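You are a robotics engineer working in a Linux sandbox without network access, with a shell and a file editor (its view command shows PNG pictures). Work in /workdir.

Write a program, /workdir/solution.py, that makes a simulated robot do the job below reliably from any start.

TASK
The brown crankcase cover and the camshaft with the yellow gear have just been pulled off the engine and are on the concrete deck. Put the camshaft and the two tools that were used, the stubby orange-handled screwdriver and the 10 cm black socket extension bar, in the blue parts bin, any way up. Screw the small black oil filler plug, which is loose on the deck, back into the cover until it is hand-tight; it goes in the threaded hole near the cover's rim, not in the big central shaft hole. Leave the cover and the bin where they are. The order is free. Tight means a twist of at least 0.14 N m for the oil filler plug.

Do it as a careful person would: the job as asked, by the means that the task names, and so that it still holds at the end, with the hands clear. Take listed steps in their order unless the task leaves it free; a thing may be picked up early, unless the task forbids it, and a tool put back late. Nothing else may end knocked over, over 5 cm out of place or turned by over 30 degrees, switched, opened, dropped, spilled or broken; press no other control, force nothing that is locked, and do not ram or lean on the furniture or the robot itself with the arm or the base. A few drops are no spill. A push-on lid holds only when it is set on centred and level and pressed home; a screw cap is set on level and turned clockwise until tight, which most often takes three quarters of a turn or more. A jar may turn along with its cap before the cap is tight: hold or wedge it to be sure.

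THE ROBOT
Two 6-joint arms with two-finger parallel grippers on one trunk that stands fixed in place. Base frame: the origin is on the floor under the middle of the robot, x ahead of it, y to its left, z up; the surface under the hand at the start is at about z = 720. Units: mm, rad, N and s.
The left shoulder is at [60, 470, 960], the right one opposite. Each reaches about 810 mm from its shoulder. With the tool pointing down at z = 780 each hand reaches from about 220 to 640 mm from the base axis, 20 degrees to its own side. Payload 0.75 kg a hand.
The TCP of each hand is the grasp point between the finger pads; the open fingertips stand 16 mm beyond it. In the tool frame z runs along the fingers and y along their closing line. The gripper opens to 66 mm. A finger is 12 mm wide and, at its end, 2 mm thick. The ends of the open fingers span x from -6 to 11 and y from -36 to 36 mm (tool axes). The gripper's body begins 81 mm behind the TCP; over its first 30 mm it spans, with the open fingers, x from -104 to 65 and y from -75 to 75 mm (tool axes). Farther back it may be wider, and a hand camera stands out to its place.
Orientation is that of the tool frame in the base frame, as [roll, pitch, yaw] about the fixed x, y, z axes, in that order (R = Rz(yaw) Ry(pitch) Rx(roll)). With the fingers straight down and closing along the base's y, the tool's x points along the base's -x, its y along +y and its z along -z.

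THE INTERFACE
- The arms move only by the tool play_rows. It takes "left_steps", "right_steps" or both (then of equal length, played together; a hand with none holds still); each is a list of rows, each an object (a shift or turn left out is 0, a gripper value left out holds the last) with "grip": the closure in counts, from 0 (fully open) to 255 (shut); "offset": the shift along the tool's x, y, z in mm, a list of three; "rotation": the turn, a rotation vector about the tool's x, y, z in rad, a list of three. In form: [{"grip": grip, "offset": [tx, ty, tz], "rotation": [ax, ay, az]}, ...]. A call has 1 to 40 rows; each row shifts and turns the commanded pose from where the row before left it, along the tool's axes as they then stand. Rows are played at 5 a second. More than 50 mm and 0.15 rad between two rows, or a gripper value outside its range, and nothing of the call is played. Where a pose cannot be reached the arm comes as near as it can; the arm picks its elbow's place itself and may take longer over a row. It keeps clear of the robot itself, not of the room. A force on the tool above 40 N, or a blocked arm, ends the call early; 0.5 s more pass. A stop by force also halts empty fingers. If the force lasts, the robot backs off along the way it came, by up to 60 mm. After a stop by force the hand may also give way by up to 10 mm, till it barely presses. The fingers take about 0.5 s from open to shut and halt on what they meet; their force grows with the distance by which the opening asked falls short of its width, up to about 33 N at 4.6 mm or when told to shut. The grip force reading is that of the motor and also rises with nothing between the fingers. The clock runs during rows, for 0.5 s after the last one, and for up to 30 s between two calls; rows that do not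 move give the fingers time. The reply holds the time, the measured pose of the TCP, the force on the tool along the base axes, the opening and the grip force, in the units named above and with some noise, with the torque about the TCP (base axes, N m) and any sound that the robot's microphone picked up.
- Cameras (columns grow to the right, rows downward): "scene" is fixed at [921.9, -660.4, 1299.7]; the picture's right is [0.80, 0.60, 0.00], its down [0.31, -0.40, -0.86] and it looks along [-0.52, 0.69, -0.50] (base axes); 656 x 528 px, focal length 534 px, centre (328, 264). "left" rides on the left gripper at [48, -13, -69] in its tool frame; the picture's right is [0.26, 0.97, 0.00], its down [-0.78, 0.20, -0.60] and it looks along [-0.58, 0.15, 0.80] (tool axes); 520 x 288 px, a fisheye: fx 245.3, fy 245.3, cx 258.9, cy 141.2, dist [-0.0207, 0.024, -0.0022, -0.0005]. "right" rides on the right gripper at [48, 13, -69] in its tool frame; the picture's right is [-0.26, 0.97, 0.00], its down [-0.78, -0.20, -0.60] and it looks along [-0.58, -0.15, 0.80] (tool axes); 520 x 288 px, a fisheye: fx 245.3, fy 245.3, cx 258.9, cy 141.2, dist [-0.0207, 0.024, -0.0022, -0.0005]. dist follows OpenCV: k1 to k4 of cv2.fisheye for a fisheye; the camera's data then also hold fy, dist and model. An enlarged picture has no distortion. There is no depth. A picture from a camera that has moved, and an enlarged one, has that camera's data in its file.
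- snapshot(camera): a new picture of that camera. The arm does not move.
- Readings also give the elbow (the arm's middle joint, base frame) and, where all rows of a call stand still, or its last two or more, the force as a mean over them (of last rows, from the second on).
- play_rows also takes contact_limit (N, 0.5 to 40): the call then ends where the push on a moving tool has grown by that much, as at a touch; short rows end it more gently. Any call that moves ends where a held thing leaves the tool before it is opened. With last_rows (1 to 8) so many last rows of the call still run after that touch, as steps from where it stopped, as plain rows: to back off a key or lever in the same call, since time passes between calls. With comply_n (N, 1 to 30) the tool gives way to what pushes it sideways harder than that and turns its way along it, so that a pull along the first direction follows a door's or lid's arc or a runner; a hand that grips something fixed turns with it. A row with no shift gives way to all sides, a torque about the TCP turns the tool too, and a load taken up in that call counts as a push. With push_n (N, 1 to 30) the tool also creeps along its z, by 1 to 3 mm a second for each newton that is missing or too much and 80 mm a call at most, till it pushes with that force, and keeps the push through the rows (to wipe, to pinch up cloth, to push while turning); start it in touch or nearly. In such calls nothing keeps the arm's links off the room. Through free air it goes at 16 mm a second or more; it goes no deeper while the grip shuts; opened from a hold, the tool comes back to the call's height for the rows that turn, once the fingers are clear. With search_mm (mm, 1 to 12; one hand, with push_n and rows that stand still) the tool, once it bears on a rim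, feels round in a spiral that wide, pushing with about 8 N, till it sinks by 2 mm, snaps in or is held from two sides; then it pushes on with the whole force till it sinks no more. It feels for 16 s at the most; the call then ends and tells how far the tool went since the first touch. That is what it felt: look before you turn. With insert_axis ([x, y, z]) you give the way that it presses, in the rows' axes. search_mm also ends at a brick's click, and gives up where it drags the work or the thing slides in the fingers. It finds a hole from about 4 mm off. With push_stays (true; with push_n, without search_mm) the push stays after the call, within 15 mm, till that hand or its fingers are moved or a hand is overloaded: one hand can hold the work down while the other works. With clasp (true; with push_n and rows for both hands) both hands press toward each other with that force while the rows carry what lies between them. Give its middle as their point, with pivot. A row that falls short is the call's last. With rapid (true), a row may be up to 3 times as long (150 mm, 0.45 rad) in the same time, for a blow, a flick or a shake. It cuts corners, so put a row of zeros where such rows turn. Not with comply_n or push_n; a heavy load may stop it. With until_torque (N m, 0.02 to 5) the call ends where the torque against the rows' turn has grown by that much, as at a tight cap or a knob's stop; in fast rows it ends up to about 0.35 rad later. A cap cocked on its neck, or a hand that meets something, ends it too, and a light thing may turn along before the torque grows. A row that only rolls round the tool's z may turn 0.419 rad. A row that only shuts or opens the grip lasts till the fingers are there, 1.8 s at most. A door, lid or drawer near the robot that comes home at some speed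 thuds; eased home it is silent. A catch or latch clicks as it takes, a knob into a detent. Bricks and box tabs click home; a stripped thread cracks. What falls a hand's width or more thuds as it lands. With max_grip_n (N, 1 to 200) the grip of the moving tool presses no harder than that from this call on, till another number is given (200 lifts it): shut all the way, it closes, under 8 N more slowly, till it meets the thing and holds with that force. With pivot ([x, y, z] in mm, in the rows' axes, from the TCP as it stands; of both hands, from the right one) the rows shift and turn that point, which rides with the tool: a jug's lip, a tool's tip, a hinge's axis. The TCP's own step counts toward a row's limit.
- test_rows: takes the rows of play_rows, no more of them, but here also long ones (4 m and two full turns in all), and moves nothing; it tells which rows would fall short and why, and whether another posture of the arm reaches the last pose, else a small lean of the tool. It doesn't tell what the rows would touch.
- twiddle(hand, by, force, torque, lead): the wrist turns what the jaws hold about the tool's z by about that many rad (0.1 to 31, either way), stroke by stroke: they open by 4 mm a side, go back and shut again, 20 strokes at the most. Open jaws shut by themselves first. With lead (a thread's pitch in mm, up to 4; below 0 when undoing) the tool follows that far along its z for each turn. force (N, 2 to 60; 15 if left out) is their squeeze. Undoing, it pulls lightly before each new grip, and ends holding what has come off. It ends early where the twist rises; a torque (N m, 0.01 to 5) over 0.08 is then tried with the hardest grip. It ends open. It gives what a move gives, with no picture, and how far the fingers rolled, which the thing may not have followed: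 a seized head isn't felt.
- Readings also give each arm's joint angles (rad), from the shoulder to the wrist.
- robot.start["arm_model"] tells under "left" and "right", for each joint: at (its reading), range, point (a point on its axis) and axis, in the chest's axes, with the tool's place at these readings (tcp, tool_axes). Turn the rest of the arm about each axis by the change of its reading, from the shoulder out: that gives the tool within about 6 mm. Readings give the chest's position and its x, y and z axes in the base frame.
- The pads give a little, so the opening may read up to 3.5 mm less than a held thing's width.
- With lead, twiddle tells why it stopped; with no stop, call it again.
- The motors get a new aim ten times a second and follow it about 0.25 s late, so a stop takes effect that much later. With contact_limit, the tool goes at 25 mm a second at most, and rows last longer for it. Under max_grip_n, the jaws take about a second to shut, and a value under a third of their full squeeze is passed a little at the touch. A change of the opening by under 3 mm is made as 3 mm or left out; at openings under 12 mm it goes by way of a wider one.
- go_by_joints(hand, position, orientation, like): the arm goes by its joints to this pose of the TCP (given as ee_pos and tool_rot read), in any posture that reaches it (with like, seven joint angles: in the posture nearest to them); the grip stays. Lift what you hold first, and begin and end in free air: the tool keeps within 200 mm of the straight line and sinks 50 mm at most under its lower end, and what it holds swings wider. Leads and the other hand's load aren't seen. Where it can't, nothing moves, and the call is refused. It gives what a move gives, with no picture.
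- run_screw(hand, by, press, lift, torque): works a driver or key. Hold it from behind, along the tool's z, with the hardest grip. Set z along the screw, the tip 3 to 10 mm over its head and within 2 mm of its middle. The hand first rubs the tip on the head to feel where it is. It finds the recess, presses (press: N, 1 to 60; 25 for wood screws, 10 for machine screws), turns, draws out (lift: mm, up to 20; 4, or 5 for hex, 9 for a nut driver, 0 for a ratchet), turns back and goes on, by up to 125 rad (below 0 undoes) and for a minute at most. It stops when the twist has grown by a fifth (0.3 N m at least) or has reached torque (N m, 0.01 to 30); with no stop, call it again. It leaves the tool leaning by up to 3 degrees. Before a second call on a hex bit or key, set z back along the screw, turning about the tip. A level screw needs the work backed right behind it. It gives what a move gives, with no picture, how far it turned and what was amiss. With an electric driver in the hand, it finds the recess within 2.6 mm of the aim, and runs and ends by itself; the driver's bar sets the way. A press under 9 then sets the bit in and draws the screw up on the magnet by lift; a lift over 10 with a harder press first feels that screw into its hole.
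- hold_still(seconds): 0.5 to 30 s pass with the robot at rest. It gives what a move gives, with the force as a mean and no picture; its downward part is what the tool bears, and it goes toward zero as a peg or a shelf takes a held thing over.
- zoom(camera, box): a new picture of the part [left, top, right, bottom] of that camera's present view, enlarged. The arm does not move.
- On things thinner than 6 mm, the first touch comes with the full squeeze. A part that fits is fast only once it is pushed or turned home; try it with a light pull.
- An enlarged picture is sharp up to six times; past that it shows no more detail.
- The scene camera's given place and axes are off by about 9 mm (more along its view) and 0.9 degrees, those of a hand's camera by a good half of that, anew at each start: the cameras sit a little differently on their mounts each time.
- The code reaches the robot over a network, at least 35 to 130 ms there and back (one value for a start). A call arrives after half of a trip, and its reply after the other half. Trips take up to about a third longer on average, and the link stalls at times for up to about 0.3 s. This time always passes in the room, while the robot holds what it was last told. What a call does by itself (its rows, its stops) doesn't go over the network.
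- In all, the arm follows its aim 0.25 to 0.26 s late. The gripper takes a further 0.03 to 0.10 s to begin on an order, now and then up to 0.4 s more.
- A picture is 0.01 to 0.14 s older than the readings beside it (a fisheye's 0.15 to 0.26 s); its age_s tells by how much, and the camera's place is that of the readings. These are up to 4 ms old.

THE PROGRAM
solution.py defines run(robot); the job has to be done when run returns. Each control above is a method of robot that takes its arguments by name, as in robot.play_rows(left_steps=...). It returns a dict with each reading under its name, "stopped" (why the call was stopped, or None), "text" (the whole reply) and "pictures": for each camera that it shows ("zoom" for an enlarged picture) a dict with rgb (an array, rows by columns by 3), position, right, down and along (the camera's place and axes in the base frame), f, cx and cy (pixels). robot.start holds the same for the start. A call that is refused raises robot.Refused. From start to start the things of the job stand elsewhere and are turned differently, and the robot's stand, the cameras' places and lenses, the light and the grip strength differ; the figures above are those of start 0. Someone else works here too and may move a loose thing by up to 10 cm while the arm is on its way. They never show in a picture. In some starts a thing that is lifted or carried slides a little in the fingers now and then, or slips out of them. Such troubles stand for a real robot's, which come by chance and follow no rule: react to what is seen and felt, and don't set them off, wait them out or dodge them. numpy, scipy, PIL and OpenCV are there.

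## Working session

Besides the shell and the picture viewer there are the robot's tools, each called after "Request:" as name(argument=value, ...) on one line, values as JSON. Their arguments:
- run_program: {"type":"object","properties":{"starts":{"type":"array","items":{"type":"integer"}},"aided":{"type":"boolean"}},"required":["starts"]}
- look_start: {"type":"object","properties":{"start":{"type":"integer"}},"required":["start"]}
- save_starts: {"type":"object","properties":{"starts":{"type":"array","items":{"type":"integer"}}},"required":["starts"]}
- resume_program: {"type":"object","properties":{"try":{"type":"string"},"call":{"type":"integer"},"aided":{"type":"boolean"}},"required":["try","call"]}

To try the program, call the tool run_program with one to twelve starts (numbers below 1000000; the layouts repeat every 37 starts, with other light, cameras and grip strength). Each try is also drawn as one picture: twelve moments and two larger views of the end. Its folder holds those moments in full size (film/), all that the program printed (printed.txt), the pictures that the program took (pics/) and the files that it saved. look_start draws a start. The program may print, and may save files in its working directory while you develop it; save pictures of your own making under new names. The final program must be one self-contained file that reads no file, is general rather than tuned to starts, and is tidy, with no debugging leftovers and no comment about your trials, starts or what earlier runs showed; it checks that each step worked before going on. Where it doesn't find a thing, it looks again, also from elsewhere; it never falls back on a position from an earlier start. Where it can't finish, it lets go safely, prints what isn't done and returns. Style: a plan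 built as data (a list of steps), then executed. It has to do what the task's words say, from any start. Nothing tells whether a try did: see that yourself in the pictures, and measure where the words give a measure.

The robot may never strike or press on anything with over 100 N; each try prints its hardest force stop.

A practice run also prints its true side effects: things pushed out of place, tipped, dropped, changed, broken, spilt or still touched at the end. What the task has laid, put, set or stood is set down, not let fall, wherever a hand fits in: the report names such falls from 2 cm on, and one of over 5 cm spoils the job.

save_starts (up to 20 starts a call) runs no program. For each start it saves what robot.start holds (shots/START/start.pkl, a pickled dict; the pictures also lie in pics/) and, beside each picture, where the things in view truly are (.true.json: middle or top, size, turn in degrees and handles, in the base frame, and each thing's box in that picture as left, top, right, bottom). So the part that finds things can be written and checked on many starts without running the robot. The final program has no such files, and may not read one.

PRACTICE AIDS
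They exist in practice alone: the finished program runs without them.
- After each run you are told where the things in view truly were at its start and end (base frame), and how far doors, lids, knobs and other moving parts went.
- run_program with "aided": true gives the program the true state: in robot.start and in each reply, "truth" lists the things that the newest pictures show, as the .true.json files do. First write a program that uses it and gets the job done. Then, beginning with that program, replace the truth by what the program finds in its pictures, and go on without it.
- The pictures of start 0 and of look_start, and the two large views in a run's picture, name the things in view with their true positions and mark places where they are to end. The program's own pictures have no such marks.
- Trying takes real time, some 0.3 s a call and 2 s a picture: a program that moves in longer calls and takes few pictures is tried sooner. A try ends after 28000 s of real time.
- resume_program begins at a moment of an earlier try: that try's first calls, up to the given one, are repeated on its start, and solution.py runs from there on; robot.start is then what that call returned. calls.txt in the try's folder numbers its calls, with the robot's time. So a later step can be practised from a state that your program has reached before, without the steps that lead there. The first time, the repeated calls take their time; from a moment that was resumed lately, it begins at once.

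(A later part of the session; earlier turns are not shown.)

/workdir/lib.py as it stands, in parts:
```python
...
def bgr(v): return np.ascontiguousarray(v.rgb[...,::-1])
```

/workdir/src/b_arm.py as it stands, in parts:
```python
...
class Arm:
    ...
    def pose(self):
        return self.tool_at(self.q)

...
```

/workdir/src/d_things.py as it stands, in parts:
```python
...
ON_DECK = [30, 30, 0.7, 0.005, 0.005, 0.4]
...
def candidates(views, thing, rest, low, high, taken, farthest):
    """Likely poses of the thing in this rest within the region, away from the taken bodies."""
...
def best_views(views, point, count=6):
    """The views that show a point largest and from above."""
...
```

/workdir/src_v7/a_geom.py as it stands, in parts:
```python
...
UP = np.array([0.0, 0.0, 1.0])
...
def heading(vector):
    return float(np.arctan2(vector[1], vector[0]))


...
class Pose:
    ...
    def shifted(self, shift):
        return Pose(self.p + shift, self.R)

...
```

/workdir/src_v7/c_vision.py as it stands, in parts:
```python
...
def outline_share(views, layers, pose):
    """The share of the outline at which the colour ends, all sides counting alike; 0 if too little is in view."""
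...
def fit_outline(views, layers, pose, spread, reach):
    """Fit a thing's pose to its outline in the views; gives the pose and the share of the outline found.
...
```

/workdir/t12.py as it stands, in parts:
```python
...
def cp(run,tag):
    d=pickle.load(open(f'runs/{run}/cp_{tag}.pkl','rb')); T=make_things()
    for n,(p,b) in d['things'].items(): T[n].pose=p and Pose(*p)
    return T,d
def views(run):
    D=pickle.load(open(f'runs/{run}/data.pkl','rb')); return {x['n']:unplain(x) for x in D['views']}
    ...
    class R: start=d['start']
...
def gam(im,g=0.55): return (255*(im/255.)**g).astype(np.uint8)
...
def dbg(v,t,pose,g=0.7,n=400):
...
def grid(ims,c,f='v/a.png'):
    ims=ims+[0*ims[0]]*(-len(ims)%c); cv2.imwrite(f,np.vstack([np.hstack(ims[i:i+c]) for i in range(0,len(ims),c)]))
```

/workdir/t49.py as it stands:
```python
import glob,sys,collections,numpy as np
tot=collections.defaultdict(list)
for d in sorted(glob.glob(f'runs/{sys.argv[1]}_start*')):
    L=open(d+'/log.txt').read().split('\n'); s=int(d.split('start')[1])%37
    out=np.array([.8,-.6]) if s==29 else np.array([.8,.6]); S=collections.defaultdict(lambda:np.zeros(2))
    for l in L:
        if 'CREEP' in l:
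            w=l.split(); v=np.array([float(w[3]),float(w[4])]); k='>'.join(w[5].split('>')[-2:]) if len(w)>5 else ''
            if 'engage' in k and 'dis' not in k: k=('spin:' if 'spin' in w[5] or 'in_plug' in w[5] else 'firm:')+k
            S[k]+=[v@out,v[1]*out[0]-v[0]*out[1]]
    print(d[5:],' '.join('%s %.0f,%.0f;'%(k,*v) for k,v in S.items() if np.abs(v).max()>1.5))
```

```bash
cd /workdir && python3 t51.py 048 | cut -c1-260; python3 t49.py 048; for d in runs/048_start*; do echo $d; grep -E "drawing back|drawn back|cover turned|STOPPED|TROUBLE" $d/log.txt | cut -c1-140 | head -14; done
```

```text
048:1139 l46 S22(-2.4/0.36) F30[l57 s0.3 1.23/0.45] S190 S365 S419 S547 S701(3.0/0.11) F711[l54 s0.0 -0.03/0.23] F719[l51 s0.0 0.23/0.5] F719[l54 s0.0 0.55/0.7]
048:1161 l48 S97 S192 S372 S552 S699(3.8/0.17) F706[l51 s0.2 -0.65/0.11] F717[l54 s0.0 0.14/0.31] F719[l54 s0.0 0.36/0.45] F720[l51 s0.0 0.7/0.45]
048:1213 l48 S191 S370 S546 S701 S717 S720(3.5/0.08) F720[l57 s0.0 0.46/0.81]
048:1235 l48 S107 S193 S374 S553 S703(3.5/0.12) F714[l54 s0.0 -0.01/0.22] F721[l51 s0.0 0.41/0.46] F721[l51 s0.0 0.43/0.53]
048:1241 l44 S193 S374 S551 S703(3.0/0.3) F714[l48 s0.0 0.14/0.25] F720[l48 s0.0 0.41/0.51] F721[l48 s0.0 0.54/0.61]
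048:1250 l48 S192 S374 S553 S702(3.1/0.23) F715[l54 s0.0 -0.08/0.04] F720[l51 s0.0 0.38/0.52] F721[l54 s0.0 0.6/0.8]
048_start1139 spin:engage>grip 2,-1; firm:engage>grip -0,2; firm_stroke>follow 2,-1; screw_plug>spin_plug 21,4; draw_cover_back>follow -23,7;
048_start1161 enter_hole>follow -3,-0; spin:engage>grip 0,2; screw_plug>spin_plug 21,6; draw_cover_back>follow -13,-1; firm_stroke>follow 1,-2;
048_start1213 enter_hole>follow -2,2; screw_plug>spin_plug 22,2; draw_cover_back>follow -15,7;
048_start1235 enter_hole>follow -2,-2; screw_plug>spin_plug 14,5; draw_cover_back>follow -17,-0; disengage>follow -1,2;
048_start1241 enter_hole>follow 0,2; screw_plug>spin_plug 12,4; draw_cover_back>follow -9,1; firm_stroke>follow 1,-2;
048_start1250 enter_hole>follow 1,2; screw_plug>spin_plug 10,0; draw_cover_back>follow -7,3;
runs/048_start1139
[269 507s]   cover turned [0.1 7.1] [ 0.7 -0.1  0.5] | cra 549,29,748 y153 t0 | oil 637,31,786 y112 t0 
[292 549s] drawing back 5.7 [638.1  26.  801.3] | cra 553,28,748 y152 t0 | oil 642,28,785 y-49 t0 
[293 550s] drawn back [635.3  30.3 801.2] | cra 551,31,748 y153 t0 | oil 639,32,785 y-48 t0 
[331 618s] drawing back 7.4 [640.2  28.2 799.6] | cra 557,30,748 y151 t0 | oil 645,28,784 y131 t0 
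[332 620s] drawn back [636.8  33.5 799.5] | cra 553,33,748 y152 t0 | oil 641,33,784 y132 t0 
[363 681s] STOPPED stopped in row 3 (left hand): the held thing left the tool screw_plug>spin_plug
[393 738s] drawing back 12.7 [645.1  28.7 797.7] | cra 560,33,748 y151 t0 | oil 648,31,783 y-47 t0 
[394 740s] drawn back [637.5  39.2 797.5] | cra 552,39,748 y154 t0 | oil 640,41,783 y-47 t0 
[479 901s]   cover turned [0.2 9.7] [-0.1 -0.1 -0.3] | cra 555,39,748 y152 t0 | oil 643,39,782 y150 t0 
[510 963s]   cover turned [0.6 8.4] [ 1.4 -0.3  0.2] | cra 556,40,748 y152 t0 | oil 644,39,782 y142 t0 
[538 1021s]   cover turned [1.1 0.1] [-0.  -0.9 -0.2] | cra 556,41,748 y151 t0 | oil 645,39,782 y141 t0 
runs/048_start1161
[212 365s] drawing back 13.0 [653.3 -31.9 803.8] | cra 571,-45,748 y163 t0 | oil 658,-29,785 y-154 t0 
[213 367s] drawn back [643.8 -39.1 804. ] | cra 561,-52,748 y162 t0 | oil 648,-36,785 y-154 t0 
[363 616s]   cover turned [0.5 7.6] [ 0.8 -1.5  0.5] | cra 569,-46,748 y164 t0 | oil 655,-28,782 y53 t0 
[395 683s]   cover turned [ 0.1 10.4] [-0.6 -0.3 -0. ] | cra 568,-46,748 y164 t0 | oil 655,-28,782 y42 t0 
[425 738s]   cover turned [1.4 3.9] [-0.4  0.7  0.1] | cra 567,-43,748 y162 t0 | oil 654,-28,782 y38 t0 
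[453 790s]   cover turned [0.6 0.6] [ 0.2  0.3 -0.3] | cra 568,-42,748 y162 t0 | oil 655,-27,782 y37 t0 
runs/048_start1213
[236 443s] drawing back 5.3 [636.9  28.2 800.2] | cra 551,30,748 y153 t0 | oil 639,30,785 y-48 t0 
[237 444s] drawn back [635.4  32.2 800.1] | cra 549,32,748 y154 t0 | oil 637,34,785 y-47 t0 
[272 508s] drawing back 4.3 [638.8  30.3 798.9] | cra 553,32,748 y152 t0 | oil 641,32,784 y132 t0 
[273 510s] drawn back [636.2  34.2 798.8] | cra 551,34,748 y153 t0 | oil 639,36,784 y132 t0 
[307 578s] drawing back 4.7 [640.9  32.  798. ] | cra 556,33,748 y151 t0 | oil 644,32,783 y-47 t0 
[308 579s] drawn back [639.   34.9 797.9] | cra 555,35,748 y152 t0 | oil 643,35,783 y-48 t0 
[344 648s] drawing back 8.2 [643.9  30.4 796.9] | cra 562,35,748 y150 t0 | oil 650,31,782 y155 t0 
[345 651s] drawn back [640.3  35.9 797. ] | cra 559,38,748 y151 t0 | oil 647,36,782 y153 t0 
[440 844s]   cover turned [ 0.4 -1.3] [ 0.2 -0.5 -0. ] | cra 559,38,748 y150 t0 | oil 647,35,782 y141 t0 
runs/048_start1235
[221 389s] drawing back 14.0 [656.5 -31.6 804.9] | cra 573,-45,748 y162 t0 | oil 660,-30,785 y-154 t0 
[222 391s] drawn back [646.5 -39.1 805.1] | cra 563,-51,748 y161 t0 | oil 650,-37,785 y-155 t0 
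[287 490s] drawing back 5.1 [646.6 -35.8 799.7] | cra 566,-48,748 y162 t0 | oil 652,-33,783 y-155 t0 
[288 491s] drawn back [642.4 -39.  800.1] | cra 562,-51,748 y162 t0 | oil 649,-36,783 y-155 t0 
[371 635s]   cover turned [ 0.2 10.7] [ 0.  -0.7  0.1] | cra 562,-50,748 y162 t0 | oil 649,-36,782 y45 t0 
[407 694s]   cover turned [-0.1  6.6] [-1.3  1.  -0. ] | cra 561,-50,748 y162 t0 | oil 648,-35,782 y38 t0 
[437 750s]   cover turned [-0.4 -0.7] [-2.2  1.6  0. ] | cra 559,-48,748 y162 t0 | oil 645,-33,782 y39 t0 
runs/048_start1241
[157 296s] STOPPED stopped in row 5 (right hand): the force on the tool passed its limit at 40 N  insert_plug>enter_hole>follow
[157 296s] TROUBLE the right arm was stopped: stopped in row 5 (right hand): the force on
[218 398s] drawing back 3.9 [603.7 -14.5 800.6] | cra 547,-69,748 y-159 t0 | oil 605,-3,785 y-153 t0 
[219 400s] drawn back [600.6 -16.8 800.4] | cra 544,-72,748 y-159 t0 | oil 602,-6,785 y-154 t0 
[284 504s] drawing back 5.6 [604.8 -13.  798.7] | cra 547,-67,748 y-160 t0 | oil 606,-1,783 y-152 t0 
[285 506s] drawn back [599.5 -15.4 798.9] | cra 543,-70,748 y-159 t0 | oil 601,-4,783 y-153 t0 
[372 658s]   cover turned [ 1.1 10.9] [ 0.6 -0.3  0.4] | cra 545,-66,748 y-160 t0 | oil 604,-1,782 y45 t0 
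[406 718s]   cover turned [0.4 7.5] [-1.  -0.2 -0. ] | cra 544,-65,748 y-161 t0 | oil 604,-1,782 y38 t0 
[436 775s]   cover turned [0.2 0.1] [ 0.3 -0.4 -0. ] | cra 544,-65,748 y-161 t0 | oil 604,-1,782 y38 t0 
runs/048_start1250
[239 424s] drawing back 6.4 [636.3  27.9 799.3] | cra 551,30,748 y153 t0 | oil 639,31,785 y-48 t0 
[240 426s] drawn back [632.1  34.2 799.7] | cra 547,34,748 y155 t0 | oil 635,38,785 y-48 t0 
[401 730s]   cover turned [ 0.9 12. ] [-0.  -0.6  0.1] | cra 554,34,748 y152 t0 | oil 642,33,782 y148 t0 
[439 806s]   cover turned [0.4 4.6] [-0.7  0.7 -0.2] | cra 553,35,748 y151 t0 | oil 641,34,782 y142 t0 
[472 869s]   cover turned [2.4 4.5] [ 0.1 -0.6  0.1] | cra 553,38,748 y149 t0 | oil 641,33,782 y139 t0 
```

Request:
run_program(starts=[1252,1227,1244,1254,1255,1256,1257,1238], aided=true)

```text
start 1252: the program ran to its end; ended at 839 s after 468 calls; force stops 1, the hardest at 40 N; side effects: none; picture: runs/049_start1252/film.png
truly, at the start (base frame, mm): camshaft middle [247.0, 266.0, 793.0], turned -162.0 degrees; parts bin top [578.0, 195.0, 724.0], turned -90.0 degrees; stubby screwdriver middle [252.0, 414.0, 734.0], turned 139.0 degrees; parts bin middle [578.0, 195.0, 782.0], turned -90.0 degrees; extension bar middle [227.0, -48.0, 729.0], turned 90.0 degrees; crankcase cover middle [562.0, -79.0, 748.0], turned -129.0 degrees; oil filler plug middle [550.0, -290.0, 738.0], turned 0.0 degrees
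truly, at the end (base frame, mm): camshaft middle [606.0, 204.0, 797.0], turned -39.0 degrees; parts bin top [578.0, 195.0, 724.0], turned -90.0 degrees; stubby screwdriver middle [566.0, 187.0, 737.0], turned 89.0 degrees; parts bin middle [578.0, 195.0, 782.0], turned -90.0 degrees; extension bar middle [541.0, 189.0, 731.0], turned 70.0 degrees; crankcase cover middle [554.0, -74.0, 748.0], turned -130.0 degrees; plaster flake middle [354.0, 609.0, 721.0], turned -40.0 degrees
Done: survey the deck.
Done: put the extension bar in the bin.
Done: put the screwdriver in the bin.
Done: put the camshaft in the bin.
Trouble (set the filler plug in its hole): the right arm was stopped: stopped in row 6 (right hand): the force on the tool passed its limit at 40 N (the readings are from after the stop); the commanded pose is now the measured one.
Done: set the filler plug in its hole.
The plug stands fast against 0.37 N m.
Done: screw the filler plug tight.
Done: move the hands clear.
The job is done.

start 1227: the program ran to its end; ended at 917 s after 531 calls; force stops 1, the hardest at 61 N; side effects: none; picture: runs/049_start1227/film.png
truly, at the start (base frame, mm): camshaft middle [363.0, 396.0, 793.0], turned 123.0 degrees; parts bin top [625.0, 372.0, 724.0], turned 26.0 degrees; stubby screwdriver middle [245.0, 407.0, 734.0], turned -50.0 degrees; parts bin middle [625.0, 372.0, 782.0], turned 26.0 degrees; extension bar middle [272.0, 147.0, 729.0], turned -17.0 degrees; crankcase cover middle [542.0, -5.0, 748.0], turned 117.0 degrees; oil filler plug middle [550.0, -190.0, 738.0], turned 0.0 degrees
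truly, at the end (base frame, mm): camshaft middle [599.0, 404.0, 797.0], turned 31.0 degrees; parts bin top [625.0, 372.0, 724.0], turned 26.0 degrees; stubby screwdriver middle [624.0, 373.0, 737.0], turned -147.0 degrees; parts bin middle [625.0, 372.0, 782.0], turned 26.0 degrees; extension bar middle [638.0, 351.0, 733.0], turned -180.0 degrees; crankcase cover middle [546.0, -5.0, 748.0], turned 115.0 degrees; plaster flake middle [354.0, 709.0, 721.0], turned -40.0 degrees
Done: survey the deck.
Done: put the extension bar in the bin.
Trouble (put the screwdriver in the bin): the right arm was stopped: stopped in row 32 (right hand): the force on the tool passed its limit at 61 N (the readings are from after the stop); the commanded pose is now the measured one.
Done: put the screwdriver in the bin.
Done: put the camshaft in the bin.
Done: set the filler plug in its hole.
The plug stands fast against 0.36 N m.
Done: screw the filler plug tight.
Done: move the hands clear.
The job is done.

start 1244: the program ran to its end; ended at 735 s after 383 calls; force stops 0; side effects: extension bar was let fall 3 cm into its place; picture: runs/049_start1244/film.png
truly, at the start (base frame, mm): camshaft middle [326.0, 145.0, 793.0], turned 62.0 degrees; parts bin top [669.0, 177.0, 724.0], turned 95.0 degrees; stubby screwdriver middle [307.0, 287.0, 734.0], turned 103.0 degrees; parts bin middle [669.0, 177.0, 782.0], turned 95.0 degrees; extension bar middle [303.0, 17.0, 729.0], turned -56.0 degrees; crankcase cover middle [578.0, -119.0, 748.0], turned 142.0 degrees
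truly, at the end (base frame, mm): camshaft middle [684.0, 164.0, 797.0], turned 129.0 degrees; parts bin top [669.0, 177.0, 724.0], turned 95.0 degrees; stubby screwdriver middle [627.0, 177.0, 737.0], turned -172.0 degrees; parts bin middle [669.0, 177.0, 782.0], turned 95.0 degrees; extension bar middle [654.0, 207.0, 731.0], turned -3.0 degrees; crankcase cover middle [575.0, -119.0, 748.0], turned 141.0 degrees; plaster flake middle [404.0, 559.0, 721.0], turned -40.0 degrees
Done: survey the deck.
Done: put the extension bar in the bin.
Done: put the screwdriver in the bin.
Done: put the camshaft in the bin.
Done: set the filler plug in its hole.
The plug stands fast against 0.43 N m.
Done: screw the filler plug tight.
Done: move the hands clear.
The job is done.

start 1254: the program ran to its end; ended at 619 s after 369 calls; force stops 0; side effects: none; picture: runs/049_start1254/film.png
truly, at the start (base frame, mm): camshaft middle [333.0, 259.0, 793.0], turned 76.0 degrees; parts bin top [645.0, 256.0, 724.0], turned -47.0 degrees; stubby screwdriver middle [385.0, 394.0, 734.0], turned 123.0 degrees; parts bin middle [645.0, 256.0, 782.0], turned -47.0 degrees; extension bar middle [244.0, 101.0, 729.0], turned -73.0 degrees; crankcase cover middle [408.0, -86.0, 748.0], turned 179.0 degrees; oil filler plug middle [550.0, -240.0, 738.0], turned 0.0 degrees
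truly, at the end (base frame, mm): camshaft middle [671.0, 284.0, 797.0], turned -127.0 degrees; parts bin top [645.0, 256.0, 724.0], turned -47.0 degrees; stubby screwdriver middle [610.0, 205.0, 737.0], turned 120.0 degrees; parts bin middle [645.0, 256.0, 782.0], turned -47.0 degrees; extension bar middle [651.0, 244.0, 729.0], turned -33.0 degrees; crankcase cover middle [410.0, -80.0, 748.0], turned 180.0 degrees; plaster flake middle [354.0, 659.0, 721.0], turned -40.0 degrees
Done: survey the deck.
Done: put the extension bar in the bin.
Done: put the screwdriver in the bin.
Done: put the camshaft in the bin.
Done: set the filler plug in its hole.
The plug stands fast against 0.45 N m.
Done: screw the filler plug tight.
Done: move the hands clear.
The job is done.

start 1255: the program ran to its end; ended at 631 s after 386 calls; force stops 0; side effects: none; picture: runs/049_start1255/film.png
truly, at the start (base frame, mm): camshaft middle [250.0, 259.0, 793.0], turned -72.0 degrees; parts bin top [658.0, 255.0, 724.0], turned -54.0 degrees; stubby screwdriver middle [424.0, 246.0, 734.0], turned -98.0 degrees; parts bin middle [658.0, 255.0, 782.0], turned -54.0 degrees; extension bar middle [236.0, 129.0, 729.0], turned 72.0 degrees; crankcase cover middle [324.0, -146.0, 748.0], turned 109.0 degrees
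truly, at the end (base frame, mm): camshaft middle [682.0, 284.0, 797.0], turned 89.0 degrees; parts bin top [658.0, 255.0, 724.0], turned -54.0 degrees; stubby screwdriver middle [606.0, 207.0, 737.0], turned 131.0 degrees; parts bin middle [658.0, 255.0, 782.0], turned -54.0 degrees; extension bar middle [634.0, 246.0, 729.0], turned -126.0 degrees; crankcase cover middle [320.0, -153.0, 748.0], turned 103.0 degrees; oil filler plug middle [377.0, -219.0, 782.0], turned -155.0 degrees; plaster flake middle [354.0, 609.0, 721.0], turned -40.0 degrees
Done: survey the deck.
Done: put the extension bar in the bin.
Done: put the screwdriver in the bin.
Done: put the camshaft in the bin.
Done: set the filler plug in its hole.
The plug stands fast against 0.40 N m.
Done: screw the filler plug tight.
Done: move the hands clear.
The job is done.

start 1256: the program ran to its end; ended at 602 s after 355 calls; force stops 0; side effects: none; picture: runs/049_start1256/film.png
truly, at the start (base frame, mm): camshaft middle [349.0, 167.0, 793.0], turned -157.0 degrees; parts bin top [558.0, 156.0, 724.0], turned 164.0 degrees; stubby screwdriver middle [452.0, 368.0, 734.0], turned 156.0 degrees; parts bin middle [558.0, 156.0, 782.0], turned 164.0 degrees; extension bar middle [362.0, 49.0, 729.0], turned 89.0 degrees; crankcase cover middle [601.0, -215.0, 748.0], turned -20.0 degrees
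truly, at the end (base frame, mm): camshaft middle [540.0, 128.0, 797.0], turned -157.0 degrees; parts bin top [558.0, 156.0, 724.0], turned 164.0 degrees; stubby screwdriver middle [577.0, 177.0, 737.0], turned 7.0 degrees; parts bin middle [558.0, 156.0, 782.0], turned 164.0 degrees; extension bar middle [578.0, 236.0, 729.0], turned 27.0 degrees; crankcase cover middle [598.0, -214.0, 748.0], turned -23.0 degrees; plaster flake middle [454.0, 509.0, 721.0], turned -40.0 degrees; oil filler plug middle [510.0, -221.0, 782.0], turned -86.0 degrees
Done: survey the deck.
Done: put the extension bar in the bin.
Done: put the screwdriver in the bin.
Done: put the camshaft in the bin.
Done: set the filler plug in its hole.
The plug stands fast against 0.43 N m.
Done: screw the filler plug tight.
Done: move the hands clear.
The job is done.

start 1257: the program ran to its end; ended at 584 s after 356 calls; force stops 0; side effects: none; picture: runs/049_start1257/film.png
truly, at the start (base frame, mm): camshaft middle [473.0, 258.0, 793.0], turned 147.0 degrees; parts bin top [683.0, 346.0, 724.0], turned -177.0 degrees; stubby screwdriver middle [473.0, 440.0, 734.0], turned -80.0 degrees; parts bin middle [683.0, 346.0, 782.0], turned -177.0 degrees; extension bar middle [374.0, 55.0, 729.0], turned -121.0 degrees; crankcase cover middle [588.0, -75.0, 748.0], turned 14.0 degrees
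truly, at the end (base frame, mm): camshaft middle [674.0, 330.0, 797.0], turned 170.0 degrees; parts bin top [683.0, 346.0, 724.0], turned -177.0 degrees; stubby screwdriver middle [682.0, 372.0, 737.0], turned -170.0 degrees; parts bin middle [683.0, 346.0, 782.0], turned -177.0 degrees; extension bar middle [680.0, 414.0, 731.0], turned 2.0 degrees; crankcase cover middle [580.0, -84.0, 748.0], turned 13.0 degrees; plaster flake middle [454.0, 659.0, 721.0], turned -40.0 degrees; oil filler plug middle [513.0, -142.0, 782.0], turned -46.0 degrees
Done: survey the deck.
Done: put the extension bar in the bin.
Done: put the screwdriver in the bin.
Done: put the camshaft in the bin.
Done: set the filler plug in its hole.
The plug stands fast against 0.42 N m.
Done: screw the filler plug tight.
Done: move the hands clear.
The job is done.

start 1238: the program ran to its end; ended at 703 s after 388 calls; force stops 0; side effects: extension bar was let fall 4 cm into its place; picture: runs/049_start1238/film.png
truly, at the start (base frame, mm): camshaft middle [375.0, 28.0, 793.0], turned 18.0 degrees; stubby screwdriver middle [474.0, 150.0, 734.0], turned 27.0 degrees; parts bin middle [660.0, -133.0, 782.0], turned 12.0 degrees; extension bar middle [283.0, -76.0, 729.0], turned -47.0 degrees; crankcase cover middle [339.0, -337.0, 748.0], turned -8.0 degrees; oil filler plug middle [255.0, -523.0, 738.0], turned -45.0 degrees
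truly, at the end (base frame, mm): camshaft middle [643.0, -124.0, 797.0], turned -41.0 degrees; stubby screwdriver middle [669.0, -227.0, 737.0], turned -174.0 degrees; parts bin middle [659.0, -134.0, 782.0], turned 12.0 degrees; extension bar middle [683.0, -154.0, 733.0], turned -30.0 degrees; crankcase cover middle [332.0, -339.0, 748.0], turned -10.0 degrees; oil filler plug middle [248.0, -367.0, 782.0], turned -53.0 degrees; cover bolt middle [248.0, -829.0, 916.0], turned 40.0 degrees; cover bolt middle [230.0, -843.0, 916.0], turned 48.0 degrees
Done: survey the deck.
Done: put the extension bar in the bin.
Done: put the screwdriver in the bin.
Done: put the camshaft in the bin.
Done: set the filler plug in its hole.
The plug stands fast against 0.55 N m.
Done: screw the filler plug tight.
Done: move the hands clear.
The job is done.
```

```bash
cd /workdir && python3 t51.py 049 | cut -c1-220; grep -n -B14 -A8 "STOPPED" runs/049_start1227/log.txt | cut -c1-200 | head -50; grep -B6 -A3 STOPPED runs/049_start1252/log.txt | cut -c1-180
```

```text
049:1227 l36 S195 S377 S557 S705(3.2/0.28) F715[l39 s0.0 0.14/0.15] F720[l39 s0.0 0.45/0.5] F721[l39 s0.0 0.5/0.61] F721[l39 s0.0 0.58/0.66] S720(3.6/0.17) F720[l39 s0.0 0.36/0.48]
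049:1238 l12 S131 S312 S492 S671 S720(4.2/0.35) F720[l36 s0.0 0.55/0.73]
049:1244 l38 S198 S379 S560 S708(2.9/0.34) F720[l39 s0.0 0.14/0.19] F720[l39 s0.0 0.43/0.47]
049:1252 l40 S192 S370 S552 S704(2.8/0.15) F714[l45 s0.0 0.06/0.15] F720[l45 s0.0 0.37/0.42] F720[l45 s0.0 0.37/0.59]
049:1254 l12 S157 S337 S517 S695 S720(4.2/0.29) F720[l24 s0.0 0.45/0.62]
049:1255 l0 S51 S230 S411 S588 S762 S761(5.5/0.31) F762[l6 s0.0 0.4/0.4]
049:1256 l0 S90 S269 S449 S629 S720(5.9/0.24) F720[l6 s0.0 0.43/0.47]
049:1257 l4 S133 S313 S493 S673 S734(-0.1/0.36) F734[l0 s0.0 0.42/0.42]
8-[50 79s] confirm bar 1.0 [ 0.8 -0.7 -0. ]
9-[53 83s] at grasp left [-0.7  0.5 -0.2] lean 8.0
10-[59 98s] confirm bin 0.91 [-0.8  0.  -0.4]
11-[61 102s] at place [-0.3  0.1 -2.4] spare 4 lean 15.0 foot, middle 0.0 18.0
12-[62 103s] MOVED extension bar [637. 352. 743.] [637. 352. 733.] t 0 put_in_bin>set_down>let_go>grip
13-[71 120s] recognise bar 0.99 [634.9 348.9 730.1] ground 4.0
14-[71 120s] STEP put the extension bar in the bin None
15-[75 149s] confirm screwdriver 0.69 [ 0.1 -0.2 -0.1]
16-[82 157s] at grasp left [-0.1  0.6  0.1] lean 32.0
17-[88 172s] confirm bin 0.9 [0.4 0.2 0.1]
18-[90 176s] at place [ 0.6  0.9 -2.3] spare 5 lean 15.0 foot, middle 0.0 29.0
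19-[91 177s] MOVED stubby screwdriver [623. 373. 751.] [624. 373. 737.] t 23 put_in_bin>set_down>let_go>grip
20-[100 194s] recognise screwdriver 0.43 [609.8 387.1 737.6] ground 4.0
21-[125 219s] recognise screwdriver 0.38 [ 713.1 -497.7  733.6] ground 0.0
22:[133 242s] STOPPED stopped in row 32 (right hand): the force on the tool passed its limit at 61 N  put_in_bin>recognise>views_of>travel
23-[133 242s] TROUBLE the right arm was stopped: stopped in row 32 (right hand): the force o
24-[138 250s] FORCE right 30 [-28.9, -0.8, -8.9] q2 0.67 back_off>follow
25-[138 250s] STEP put the screwdriver in the bin None
26-[143 264s] confirm camshaft 0.83 [-0.4 -1.5  0. ]
27-[146 268s] at grasp left [-0.5 -0.4 -0.8] lean 13.0
28-[150 272s] held camshaft 0.95 slid 1.6 w 13.2 [ 34.4   0.2 132.4]
29-[153 281s] held camshaft 0.83 slid 2.0 w 13.2 [ 36.2   0.2 131.9]
30-[154 281s] confirm bin 0.83 [-1.9 -0.6  0.3]
[178 298s] held plug 0.98 slid 1.0 w 5.7 [21.8 -0.8 30.2]
[181 306s] held plug 0.95 slid 0.6 w 5.7 [22.2 -1.  30.3]
[182 306s] confirm cover 0.88 [-0.3  0.7  0.1]
[186 311s] FORCE right 30 [19.4, 22.3, -7.5] q2 0.88 insert_plug>enter_hole>settle
[187 313s]   stage -1 [ 0.8 -1.9 -0.8] [-14.5, -14.8, 5.3]
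[188 315s]   stage -4 [ 0.5 -0.3 -3.6] [-12.7, -19.7, 5.2]
[189 316s] STOPPED stopped in row 6 (right hand): the force on the tool passed its limit at 40 N  insert_plug>enter_hole>follow
[189 316s] CREEP -2.0 0.0 insert_plug>enter_hole>follow
[189 316s] TROUBLE the right arm was stopped: stopped in row 6 (right hand): the force on
[192 320s] TIGHT [ 0.3  0.3 20. ] 0 15 back_off>follow
```

```bash
cd /workdir && grep -E "cover turned|\] plug" runs/049_start1227/log.txt | cut -c1-160 | tail -11; ls runs/049_start1227 runs/049_start1227/film | head -40; sed -n 128,136p runs/049_start1227/calls.txt | cut -c1-200
```

```text
[373 630s] plug 0.97 yaw 44.0 [ 2.6 -0.2 -0.8] | cra 544,-6,748 y117 t0 | oil 616,-57,782 y43 t0 
[382 646s]   cover turned [0.2 9.5] [ 0.8 -0.7 -0.1] | cra 544,-6,748 y117 t0 | oil 616,-57,782 y43 t0 
[404 683s] plug 0.96 yaw 38.0 [ 2.1  0.6 -0.5] | cra 545,-5,748 y116 t0 | oil 616,-56,782 y37 t0 
[413 699s]   cover turned [0.4 6.5] [0.3 0.3 0. ] | cra 545,-5,748 y116 t0 | oil 616,-56,782 y37 t0 
[433 733s] plug 0.98 yaw -145.0 [ 1.6 -0.1 -0.6] | cra 545,-5,748 y116 t0 | oil 616,-57,782 y37 t0 
[442 749s]   cover turned [0.3 3. ] [-0.4 -0.6  0. ] | cra 545,-5,748 y116 t0 | oil 616,-57,782 y37 t0 
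[460 782s] plug 0.97 yaw 37.0 [ 2.6 -0.  -0.7] | cra 546,-5,748 y116 t0 | oil 616,-57,782 y36 t0 
[469 798s]   cover turned [ 0.5 -2.4] [ 0.8 -0.4 -0. ] | cra 546,-5,748 y116 t0 | oil 616,-57,782 y36 t0 
[489 838s] plug 0.97 yaw 37.0 [ 1.7  0.2 -0.9] | cra 546,-5,748 y115 t0 | oil 616,-58,782 y36 t0 
[521 893s] plug 0.97 yaw 35.0 [ 2.2 -0.6 -0.1] | cra 546,-5,748 y115 t0 | oil 617,-58,782 y36 t0 
[530 910s]   cover turned [0.  1.2] [ 0.5 -0.5  0.2] | cra 546,-5,748 y115 t0 | oil 617,-58,782 y36 t0 
runs/049_start1227:
calls.txt
cp_0.pkl
cp_1.pkl
cp_2.pkl
cp_3.pkl
cp_4.pkl
cp_5.pkl
cp_6.pkl
data.pkl
film
film.png
log.txt
pics
printed.txt
solution.py

runs/049_start1227/film:
00_0s.png
01_22s.png
02_83s.png
03_118s.png
04_171s.png
05_216s.png
06_302s.png
07_386s.png
08_478s.png
09_592s.png
10_813s.png
11_917s.png
128 229.4 s hold_still
129 229.4 s zoom
130 234.1 s play_rows
131 235.1 s hold_still
132 235.2 s zoom
133 242.1 s play_rows
134 243.1 s hold_still
135 244.2 s hold_still
136 245.2 s play_rows
```

View /workdir/runs/049_start1227/film.png

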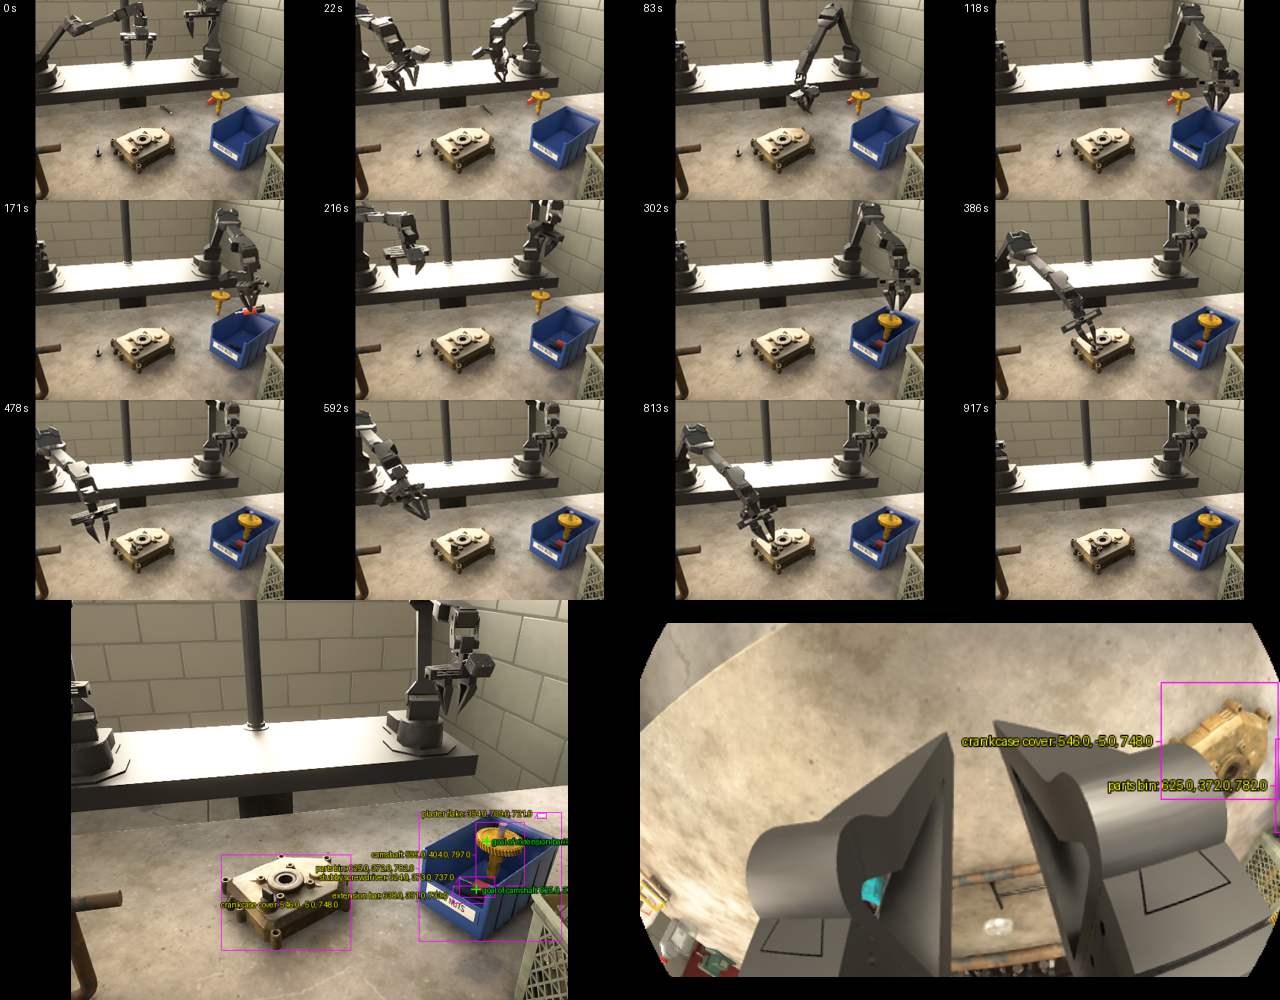

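```bash
cd /workdir && ls runs/049_start1227/pics | grep -v json | sed -n 20,50p | tr '\n' ' '; cat mont.py; cat t12.py
```

```text
051_zoom.png 052_zoom.png 059_zoom.png 070_zoom.png 081_zoom.png 085_zoom.png 091_zoom.png 106_zoom.png 116_zoom.png 120_zoom.png 124_zoom.png 125_zoom.png 130_zoom.png 131_zoom.png 135_zoom.png 136_zoom.png 140_zoom.png 141_zoom.png 146_zoom.png 147_zoom.png 152_zoom.png 155_zoom.png 168_zoom.png 176_zoom.png 179_zoom.png 180_zoom.png 190_zoom.png 194_zoom.png 197_zoom.png 200_zoom.png 203_zoom.png import sys,cv2,numpy as np
def mont(files,out,cols=3,scale=1.0,labels=None):
    ims=[cv2.imread(f) if isinstance(f,str) else f for f in files]
    h=max(i.shape[0] for i in ims); w=max(i.shape[1] for i in ims)
    rows=(len(ims)+cols-1)//cols
    M=np.zeros((rows*h,cols*w,3),np.uint8)
    for k,i in enumerate(ims):
        i=i.copy()
        lab=labels[k] if labels else (files[k][-28:] if isinstance(files[k],str) else str(k))
        cv2.putText(i,lab,(4,14),0,0.45,(0,0,0),3);cv2.putText(i,lab,(4,14),0,0.45,(0,255,255),1)
        M[k//cols*h:k//cols*h+i.shape[0],k%cols*w:k%cols*w+i.shape[1]]=i
    if scale!=1: M=cv2.resize(M,None,fx=scale,fy=scale,interpolation=cv2.INTER_AREA if scale<1 else cv2.INTER_CUBIC)
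    cv2.imwrite(out,M)
if __name__=='__main__':
    mont(sys.argv[4:],sys.argv[1],int(sys.argv[2]),float(sys.argv[3]))
exec(open('lib.py').read())
def cp(run,tag):
    d=pickle.load(open(f'runs/{run}/cp_{tag}.pkl','rb')); T=make_things()
    for n,(p,b) in d['things'].items(): T[n].pose=p and Pose(*p)
    return T,d
def views(run):
    D=pickle.load(open(f'runs/{run}/data.pkl','rb')); return {x['n']:unplain(x) for x in D['views']}
def arm_of(d,i):
    class R: start=d['start']
    class C: robot=R; state=R.start
    a=Arm(C,HANDS[i]); a.errors=d['arms'][i]['errors']; return a
def gam(im,g=0.55): return (255*(im/255.)**g).astype(np.uint8)
def crop(v,c,rad,im,n=400):
    r=1.3*rad*v.f/np.linalg.norm(v.pose.p-c); c=v.project(c); k=n/2/r
    M=np.array([[k,0,n/2-k*c[0]],[0,k,n/2-k*c[1]]]); return cv2.warpAffine(im,M,(n,n),flags=cv2.INTER_CUBIC),M
def dbg(v,t,pose,g=0.7,n=400):
    im,M=crop(v,pose(t.middle),t.radius,gam(bgr(v),g),n)
    for c,parts in t.layers:
        P,nn=outline(v,parts,pose)
        if len(P)<2: continue
        px=v.project(pose(P)); sc=v.f/np.mean((pose(P)-v.pose.p)@v.pose.R[:,2]); off,st=edges_near(v,c,px,nn,max(3.5,1.5*sc))
        ok=(st>0.2)&(np.abs(off)<max(1.5,1.2*sc))
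        for u,o,s in zip(px@M[:,:2].T+M[:,2],ok,st): cv2.circle(im,tuple(int(round(x)) for x in u),1,(0,255,0) if o else (0,255,255) if s>0.2 else (0,0,255),-1)
    return im
def grid(ims,c,f='v/a.png'):
    ims=ims+[0*ims[0]]*(-len(ims)%c); cv2.imwrite(f,np.vstack([np.hstack(ims[i:i+c]) for i in range(0,len(ims),c)]))
```

```bash
cd /workdir && export OMP_NUM_THREADS=1 OPENBLAS_NUM_THREADS=1; cat lib.py | head -20; cat > t53.py <<'E'
exec(open('t12.py').read())
V=views('049_start1227'); T,d=cp('049_start1227',2)
print(sorted(V)[28:52])
ks=[k for k in V if 92<k<=100 or 126<k<134]
for k in ks: print(k,V[k].pose.p.round())
grid([cv2.resize(gam(bgr(V[k]),0.7),(400,400)) for k in ks],4)
E
python3 t53.py; sed -n 130,179p src/d_things.py
```

```text
import pickle,sys,glob,time
for f in sorted(glob.glob('src/[a-w]_*.py')): exec(open(f).read())
from mont import mont
np.set_printoptions(precision=1,suppress=True,linewidth=170)
def unplain(d):
    v=View.__new__(View); v.rgb=d['rgb'];v.hand=d['hand'];v.q=d['q'];v.pose=Pose(d['p'],d['R']);v.f=d['f'];v.centre=d['centre'];v.read_pose=Pose(d['rp'],d['rR']); v.tints={}; v.clear=d.get('clear',np.ones(v.rgb.shape[:2],np.uint8)); return v
def data(s):
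    D=pickle.load(open(f'runs/{s}/data.pkl','rb'))
    for k,v in D.items():
        if isinstance(v,list) and v and isinstance(v[0],dict) and 'rgb' in v[0]: D[k]=[unplain(x) for x in v]
    if 'start' in D:
        class R: start=D['start']
        class C: robot=R; state=R.start
        D['arms']={h:Arm(C,h) for h in HANDS}
        for h,a in D['arms'].items(): a.errors=D['errors'][h]
        for k,V in D.items():
            if isinstance(V,list) and V and isinstance(V[0],View):
                for v in V:
                    if v.clear.all() and v.hand:
                        a=D['arms'][v.hand]; tool=v.pose@a.camera_at(Pose([0,0,0])).inverse()
[109, 110, 114, 115, 119, 120, 124, 125, 129, 132, 143, 150, 153, 154, 163, 166, 169, 172, 175, 180, 187, 190, 191, 202]
97 [506. 379. 957.]
100 [660. 319. 981.]
129 [ 573. -486.  942.]
132 [ 651. -614.  951.]
    border = int(thing.radius / CELL) + 6
    low, high = low - border * CELL, high + border * CELL
    heights = [rest(parts[0])[:, 2] for _, parts in thing.layers]
    grids = [plane_grid(low, high, CELL, DECK + max(z.mean(), z.max() - 15)) for z in heights]
    maps = [evidence(views, colour, grid) / CONTRAST[colour] for (colour, _), grid in zip(thing.layers, grids)]
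    turns = 1 if thing.standing and rest.R[2, 2] > 0.9 else thing.turns
    poses = [Pose([0, 0, 0], yaw_turn(2 * np.pi * k / turns)) @ rest for k in range(turns)]
    best, which = np.zeros_like(maps[0]), np.zeros(maps[0].shape, int)
    for k, pose in enumerate(poses):
        each = [cv2.filter2D(image, -1, contrast_kernel(parts, pose)) for image, (_, parts) in zip(maps, thing.layers)]
        score = np.min(each, 0) + 0.3 * np.mean(each, 0)
        which[score > best] = k
        best = np.maximum(best, score)
    best = np.pad(best[border:-border, border:-border], border) * (from_shoulder(grids[0]) < farthest)
    for body in taken:
        cv2.fillConvexPoly(best, cv2.convexHull(((body[:, :2] - low) / CELL).round().astype(np.int32)), 0)
    for _ in range(5):
        row, column = np.unravel_index(np.argmax(best), best.shape)
        if best[row, column] > 0.12:
            pose = poses[which[row, column]].shifted([*grids[0][row, column, :2], DECK])
            yield pose
            if turns > 1:
                yield pose.turned(np.pi * UP, pose(thing.middle))
            cv2.circle(best, (int(column), int(row)), 15, 0, -1)


def best_views(views, point, count=6):
    """The views that show a point largest and from above."""
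    def worth(view):
        pixel, ray = view.project(point), view.pose.p - point
        shown = np.all((pixel > 10) & (pixel < len(view.rgb) - 10)) and view.clear[int(pixel[1]), int(pixel[0])]
        return shown * view.f * ray[2] / (ray @ ray)
    return [view for view in sorted(views, key=worth, reverse=True)[:count] if worth(view) > 0]


def search(views, thing, low, high, taken, ground):
    """The pose of the thing that fits the views best, and the share of its outline found."""
    best = None, 0.0
    reach = 35 if thing.name == "bin" else 4 + thing.radius / 14
    farthest = WORK_RADIUS + (0 if thing.lying and not ground else 160)
    for rest in thing.rests if views else []:
        if best[1] > 0.85 and rest.R[2, 2] < 0.9:
            break
        for pose in candidates(views, thing, rest.shifted(ground * UP), np.array(low), np.array(high), taken, farthest):
            near = best_views(views, pose(thing.middle))
            pose, _ = fit_outline(near, thing.layers, pose, ON_DECK, reach)
            share = outline_share(near, thing.proof, pose)
            if share > best[1] and from_shoulder(pose.p) < farthest:
                best = pose, share
    return best
```

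View /workdir/v/a.png

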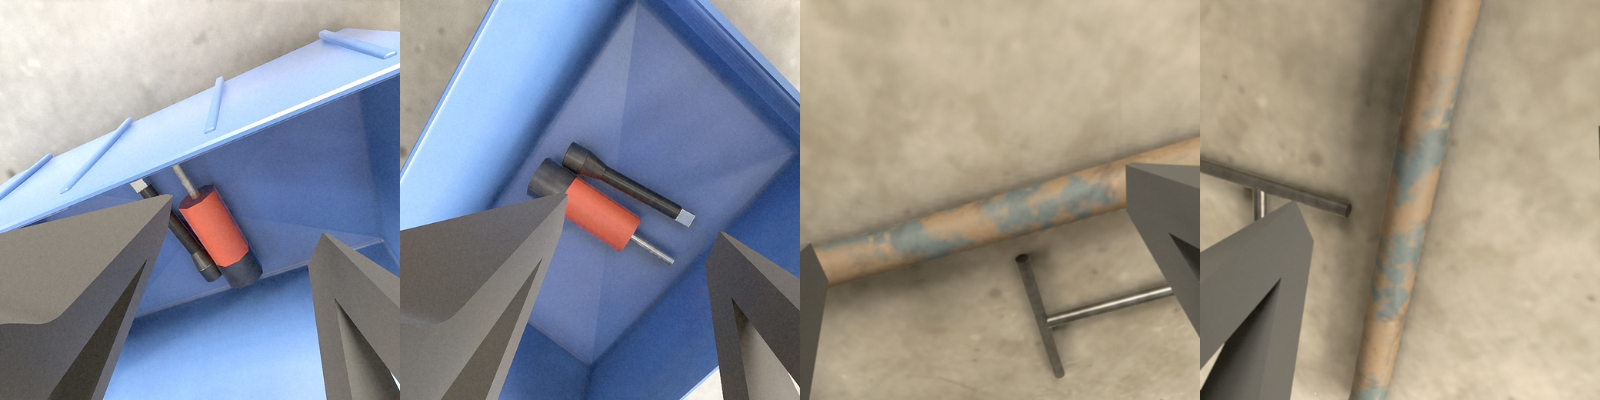

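```bash
cd /workdir && export OMP_NUM_THREADS=1 OPENBLAS_NUM_THREADS=1; cat > t53.py <<'E'
exec(open('t12.py').read())
def trace(*a): print(*a)
V=views('049_start1227'); T,d=cp('049_start1227',2); t=T['screwdriver']; tub=T['bin']
vs=[V[97],V[100]]
low,high=tub.pose.p[:2]-115,tub.pose.p[:2]+115
ims=[]
for pose in candidates(vs,t,t.rests[0].shifted(4*UP),low,high,[],870):
    near=best_views(vs,pose(t.middle)); p2,_=fit_outline(near,t.layers,pose,ON_DECK,4+t.radius/14)
    print(pose(t.middle),round(np.degrees(heading(pose.R[:,2]))),'->',p2(t.middle),round(np.degrees(heading(p2.R[:,2]))),len(near),round(outline_share(near,t.proof,p2),2))
    if len(ims)<4: ims+=[dbg(v,t,p2,n=330) for v in vs]
k=sorted(k for k in V if 100<k<126 and V[k].hand=='right')
ims+=[cv2.resize(gam(bgr(V[j]),0.8),(330,330)) for j in k[:4]]
grid(ims,4)
E
python3 t53.py; sed -n 1,171p src/c_vision.py | grep -n "def tint" -A32
```

```text
[613.3 386.8 737.7] 120 -> [609.8 387.1 737.6] 118 2 0.43
[613.3 386.8 737.7] -60 -> [615.5 375.4 737.4] -58 2 0.19
[641.3 398.8 737.7] 90 -> [643.8 396.9 737.7] 86 1 0.31
[641.3 398.8 737.7] -90 -> [642.1 389.1 737.7] -73 1 0.15
[637.3 366.8 737.7] -105 -> [634.9 365.8 737.8] -110 2 0.4
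[637.3 366.8 737.7] 75 -> [638.9 372.6 737.7] 69 2 0.38
[597.3 360.8 737.7] 180 -> [598.1 369.8 737.7] 169 2 0.29
[597.3 360.8 737.7] 0 -> [603.2 359.5 737.8] 29 2 0.13
[667.3 374.8 737.7] -60 -> [665.8 373.4 737.7] -69 2 0.18
[667.3 374.8 737.7] 120 -> [663.8 379.7 737.7] 120 2 0.01
35:def tint(view, name):
36-    """How strongly each pixel of the view shows the named colour."""
37-    if name not in view.tints:
38-        r, g, b = cv2.GaussianBlur(view.rgb.astype(np.float32), (0, 0), 0.7).transpose(2, 0, 1)
39-        brightest = np.maximum(np.maximum(r, g), b)
40-        if name == "blue":
41-            image = ramp((b - r) / (b + r + 25), 0.09, 0.24)
42-        elif name == "yellow":
43-            image = ramp((np.minimum(r, 1.25 * g) - b) / (r + 15), 0.42, 0.62)
44-        elif name == "orange":
45-            image = np.sqrt(ramp((r - np.maximum(g, b)) / (r + g + 25), 0.06, 0.36))
46-        elif name == "grey":   # dark and not brown, as the plug is against the cover
47-            image = tint(view, "dark") + 1.2 * np.log((b + 12) / (r + 12))
48-        else:
49-            image = 0.75 * np.log((np.percentile(brightest, 75) + 12) / (brightest + 12))
50-        view.tints[name] = image.astype(np.float32)
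51-    return view.tints[name]
52-
53-
54-def draw_parts(view, parts):
55-    mask = np.zeros(view.rgb.shape[:2], np.uint8)
56-    for part in parts:
57-        ahead = part[(part - view.pose.p) @ view.pose.R[:, 2] > 1]
58-        if len(ahead) > 2:
59-            corners = np.clip(view.project(ahead), -2e4, 2e4).round().astype(np.int32)
60-            cv2.fillConvexPoly(mask, cv2.convexHull(corners), 1)
61-    return mask
62-
63-
64-def pick_pixels(image, pixels, method=cv2.INTER_LINEAR):
65-    pixels = np.clip(pixels, -1e4, 1e4).astype(np.float32).reshape(len(pixels), -1, 2)
66-    return cv2.remap(image, pixels[..., 0], pixels[..., 1], method, borderMode=cv2.BORDER_REPLICATE)
67-
```

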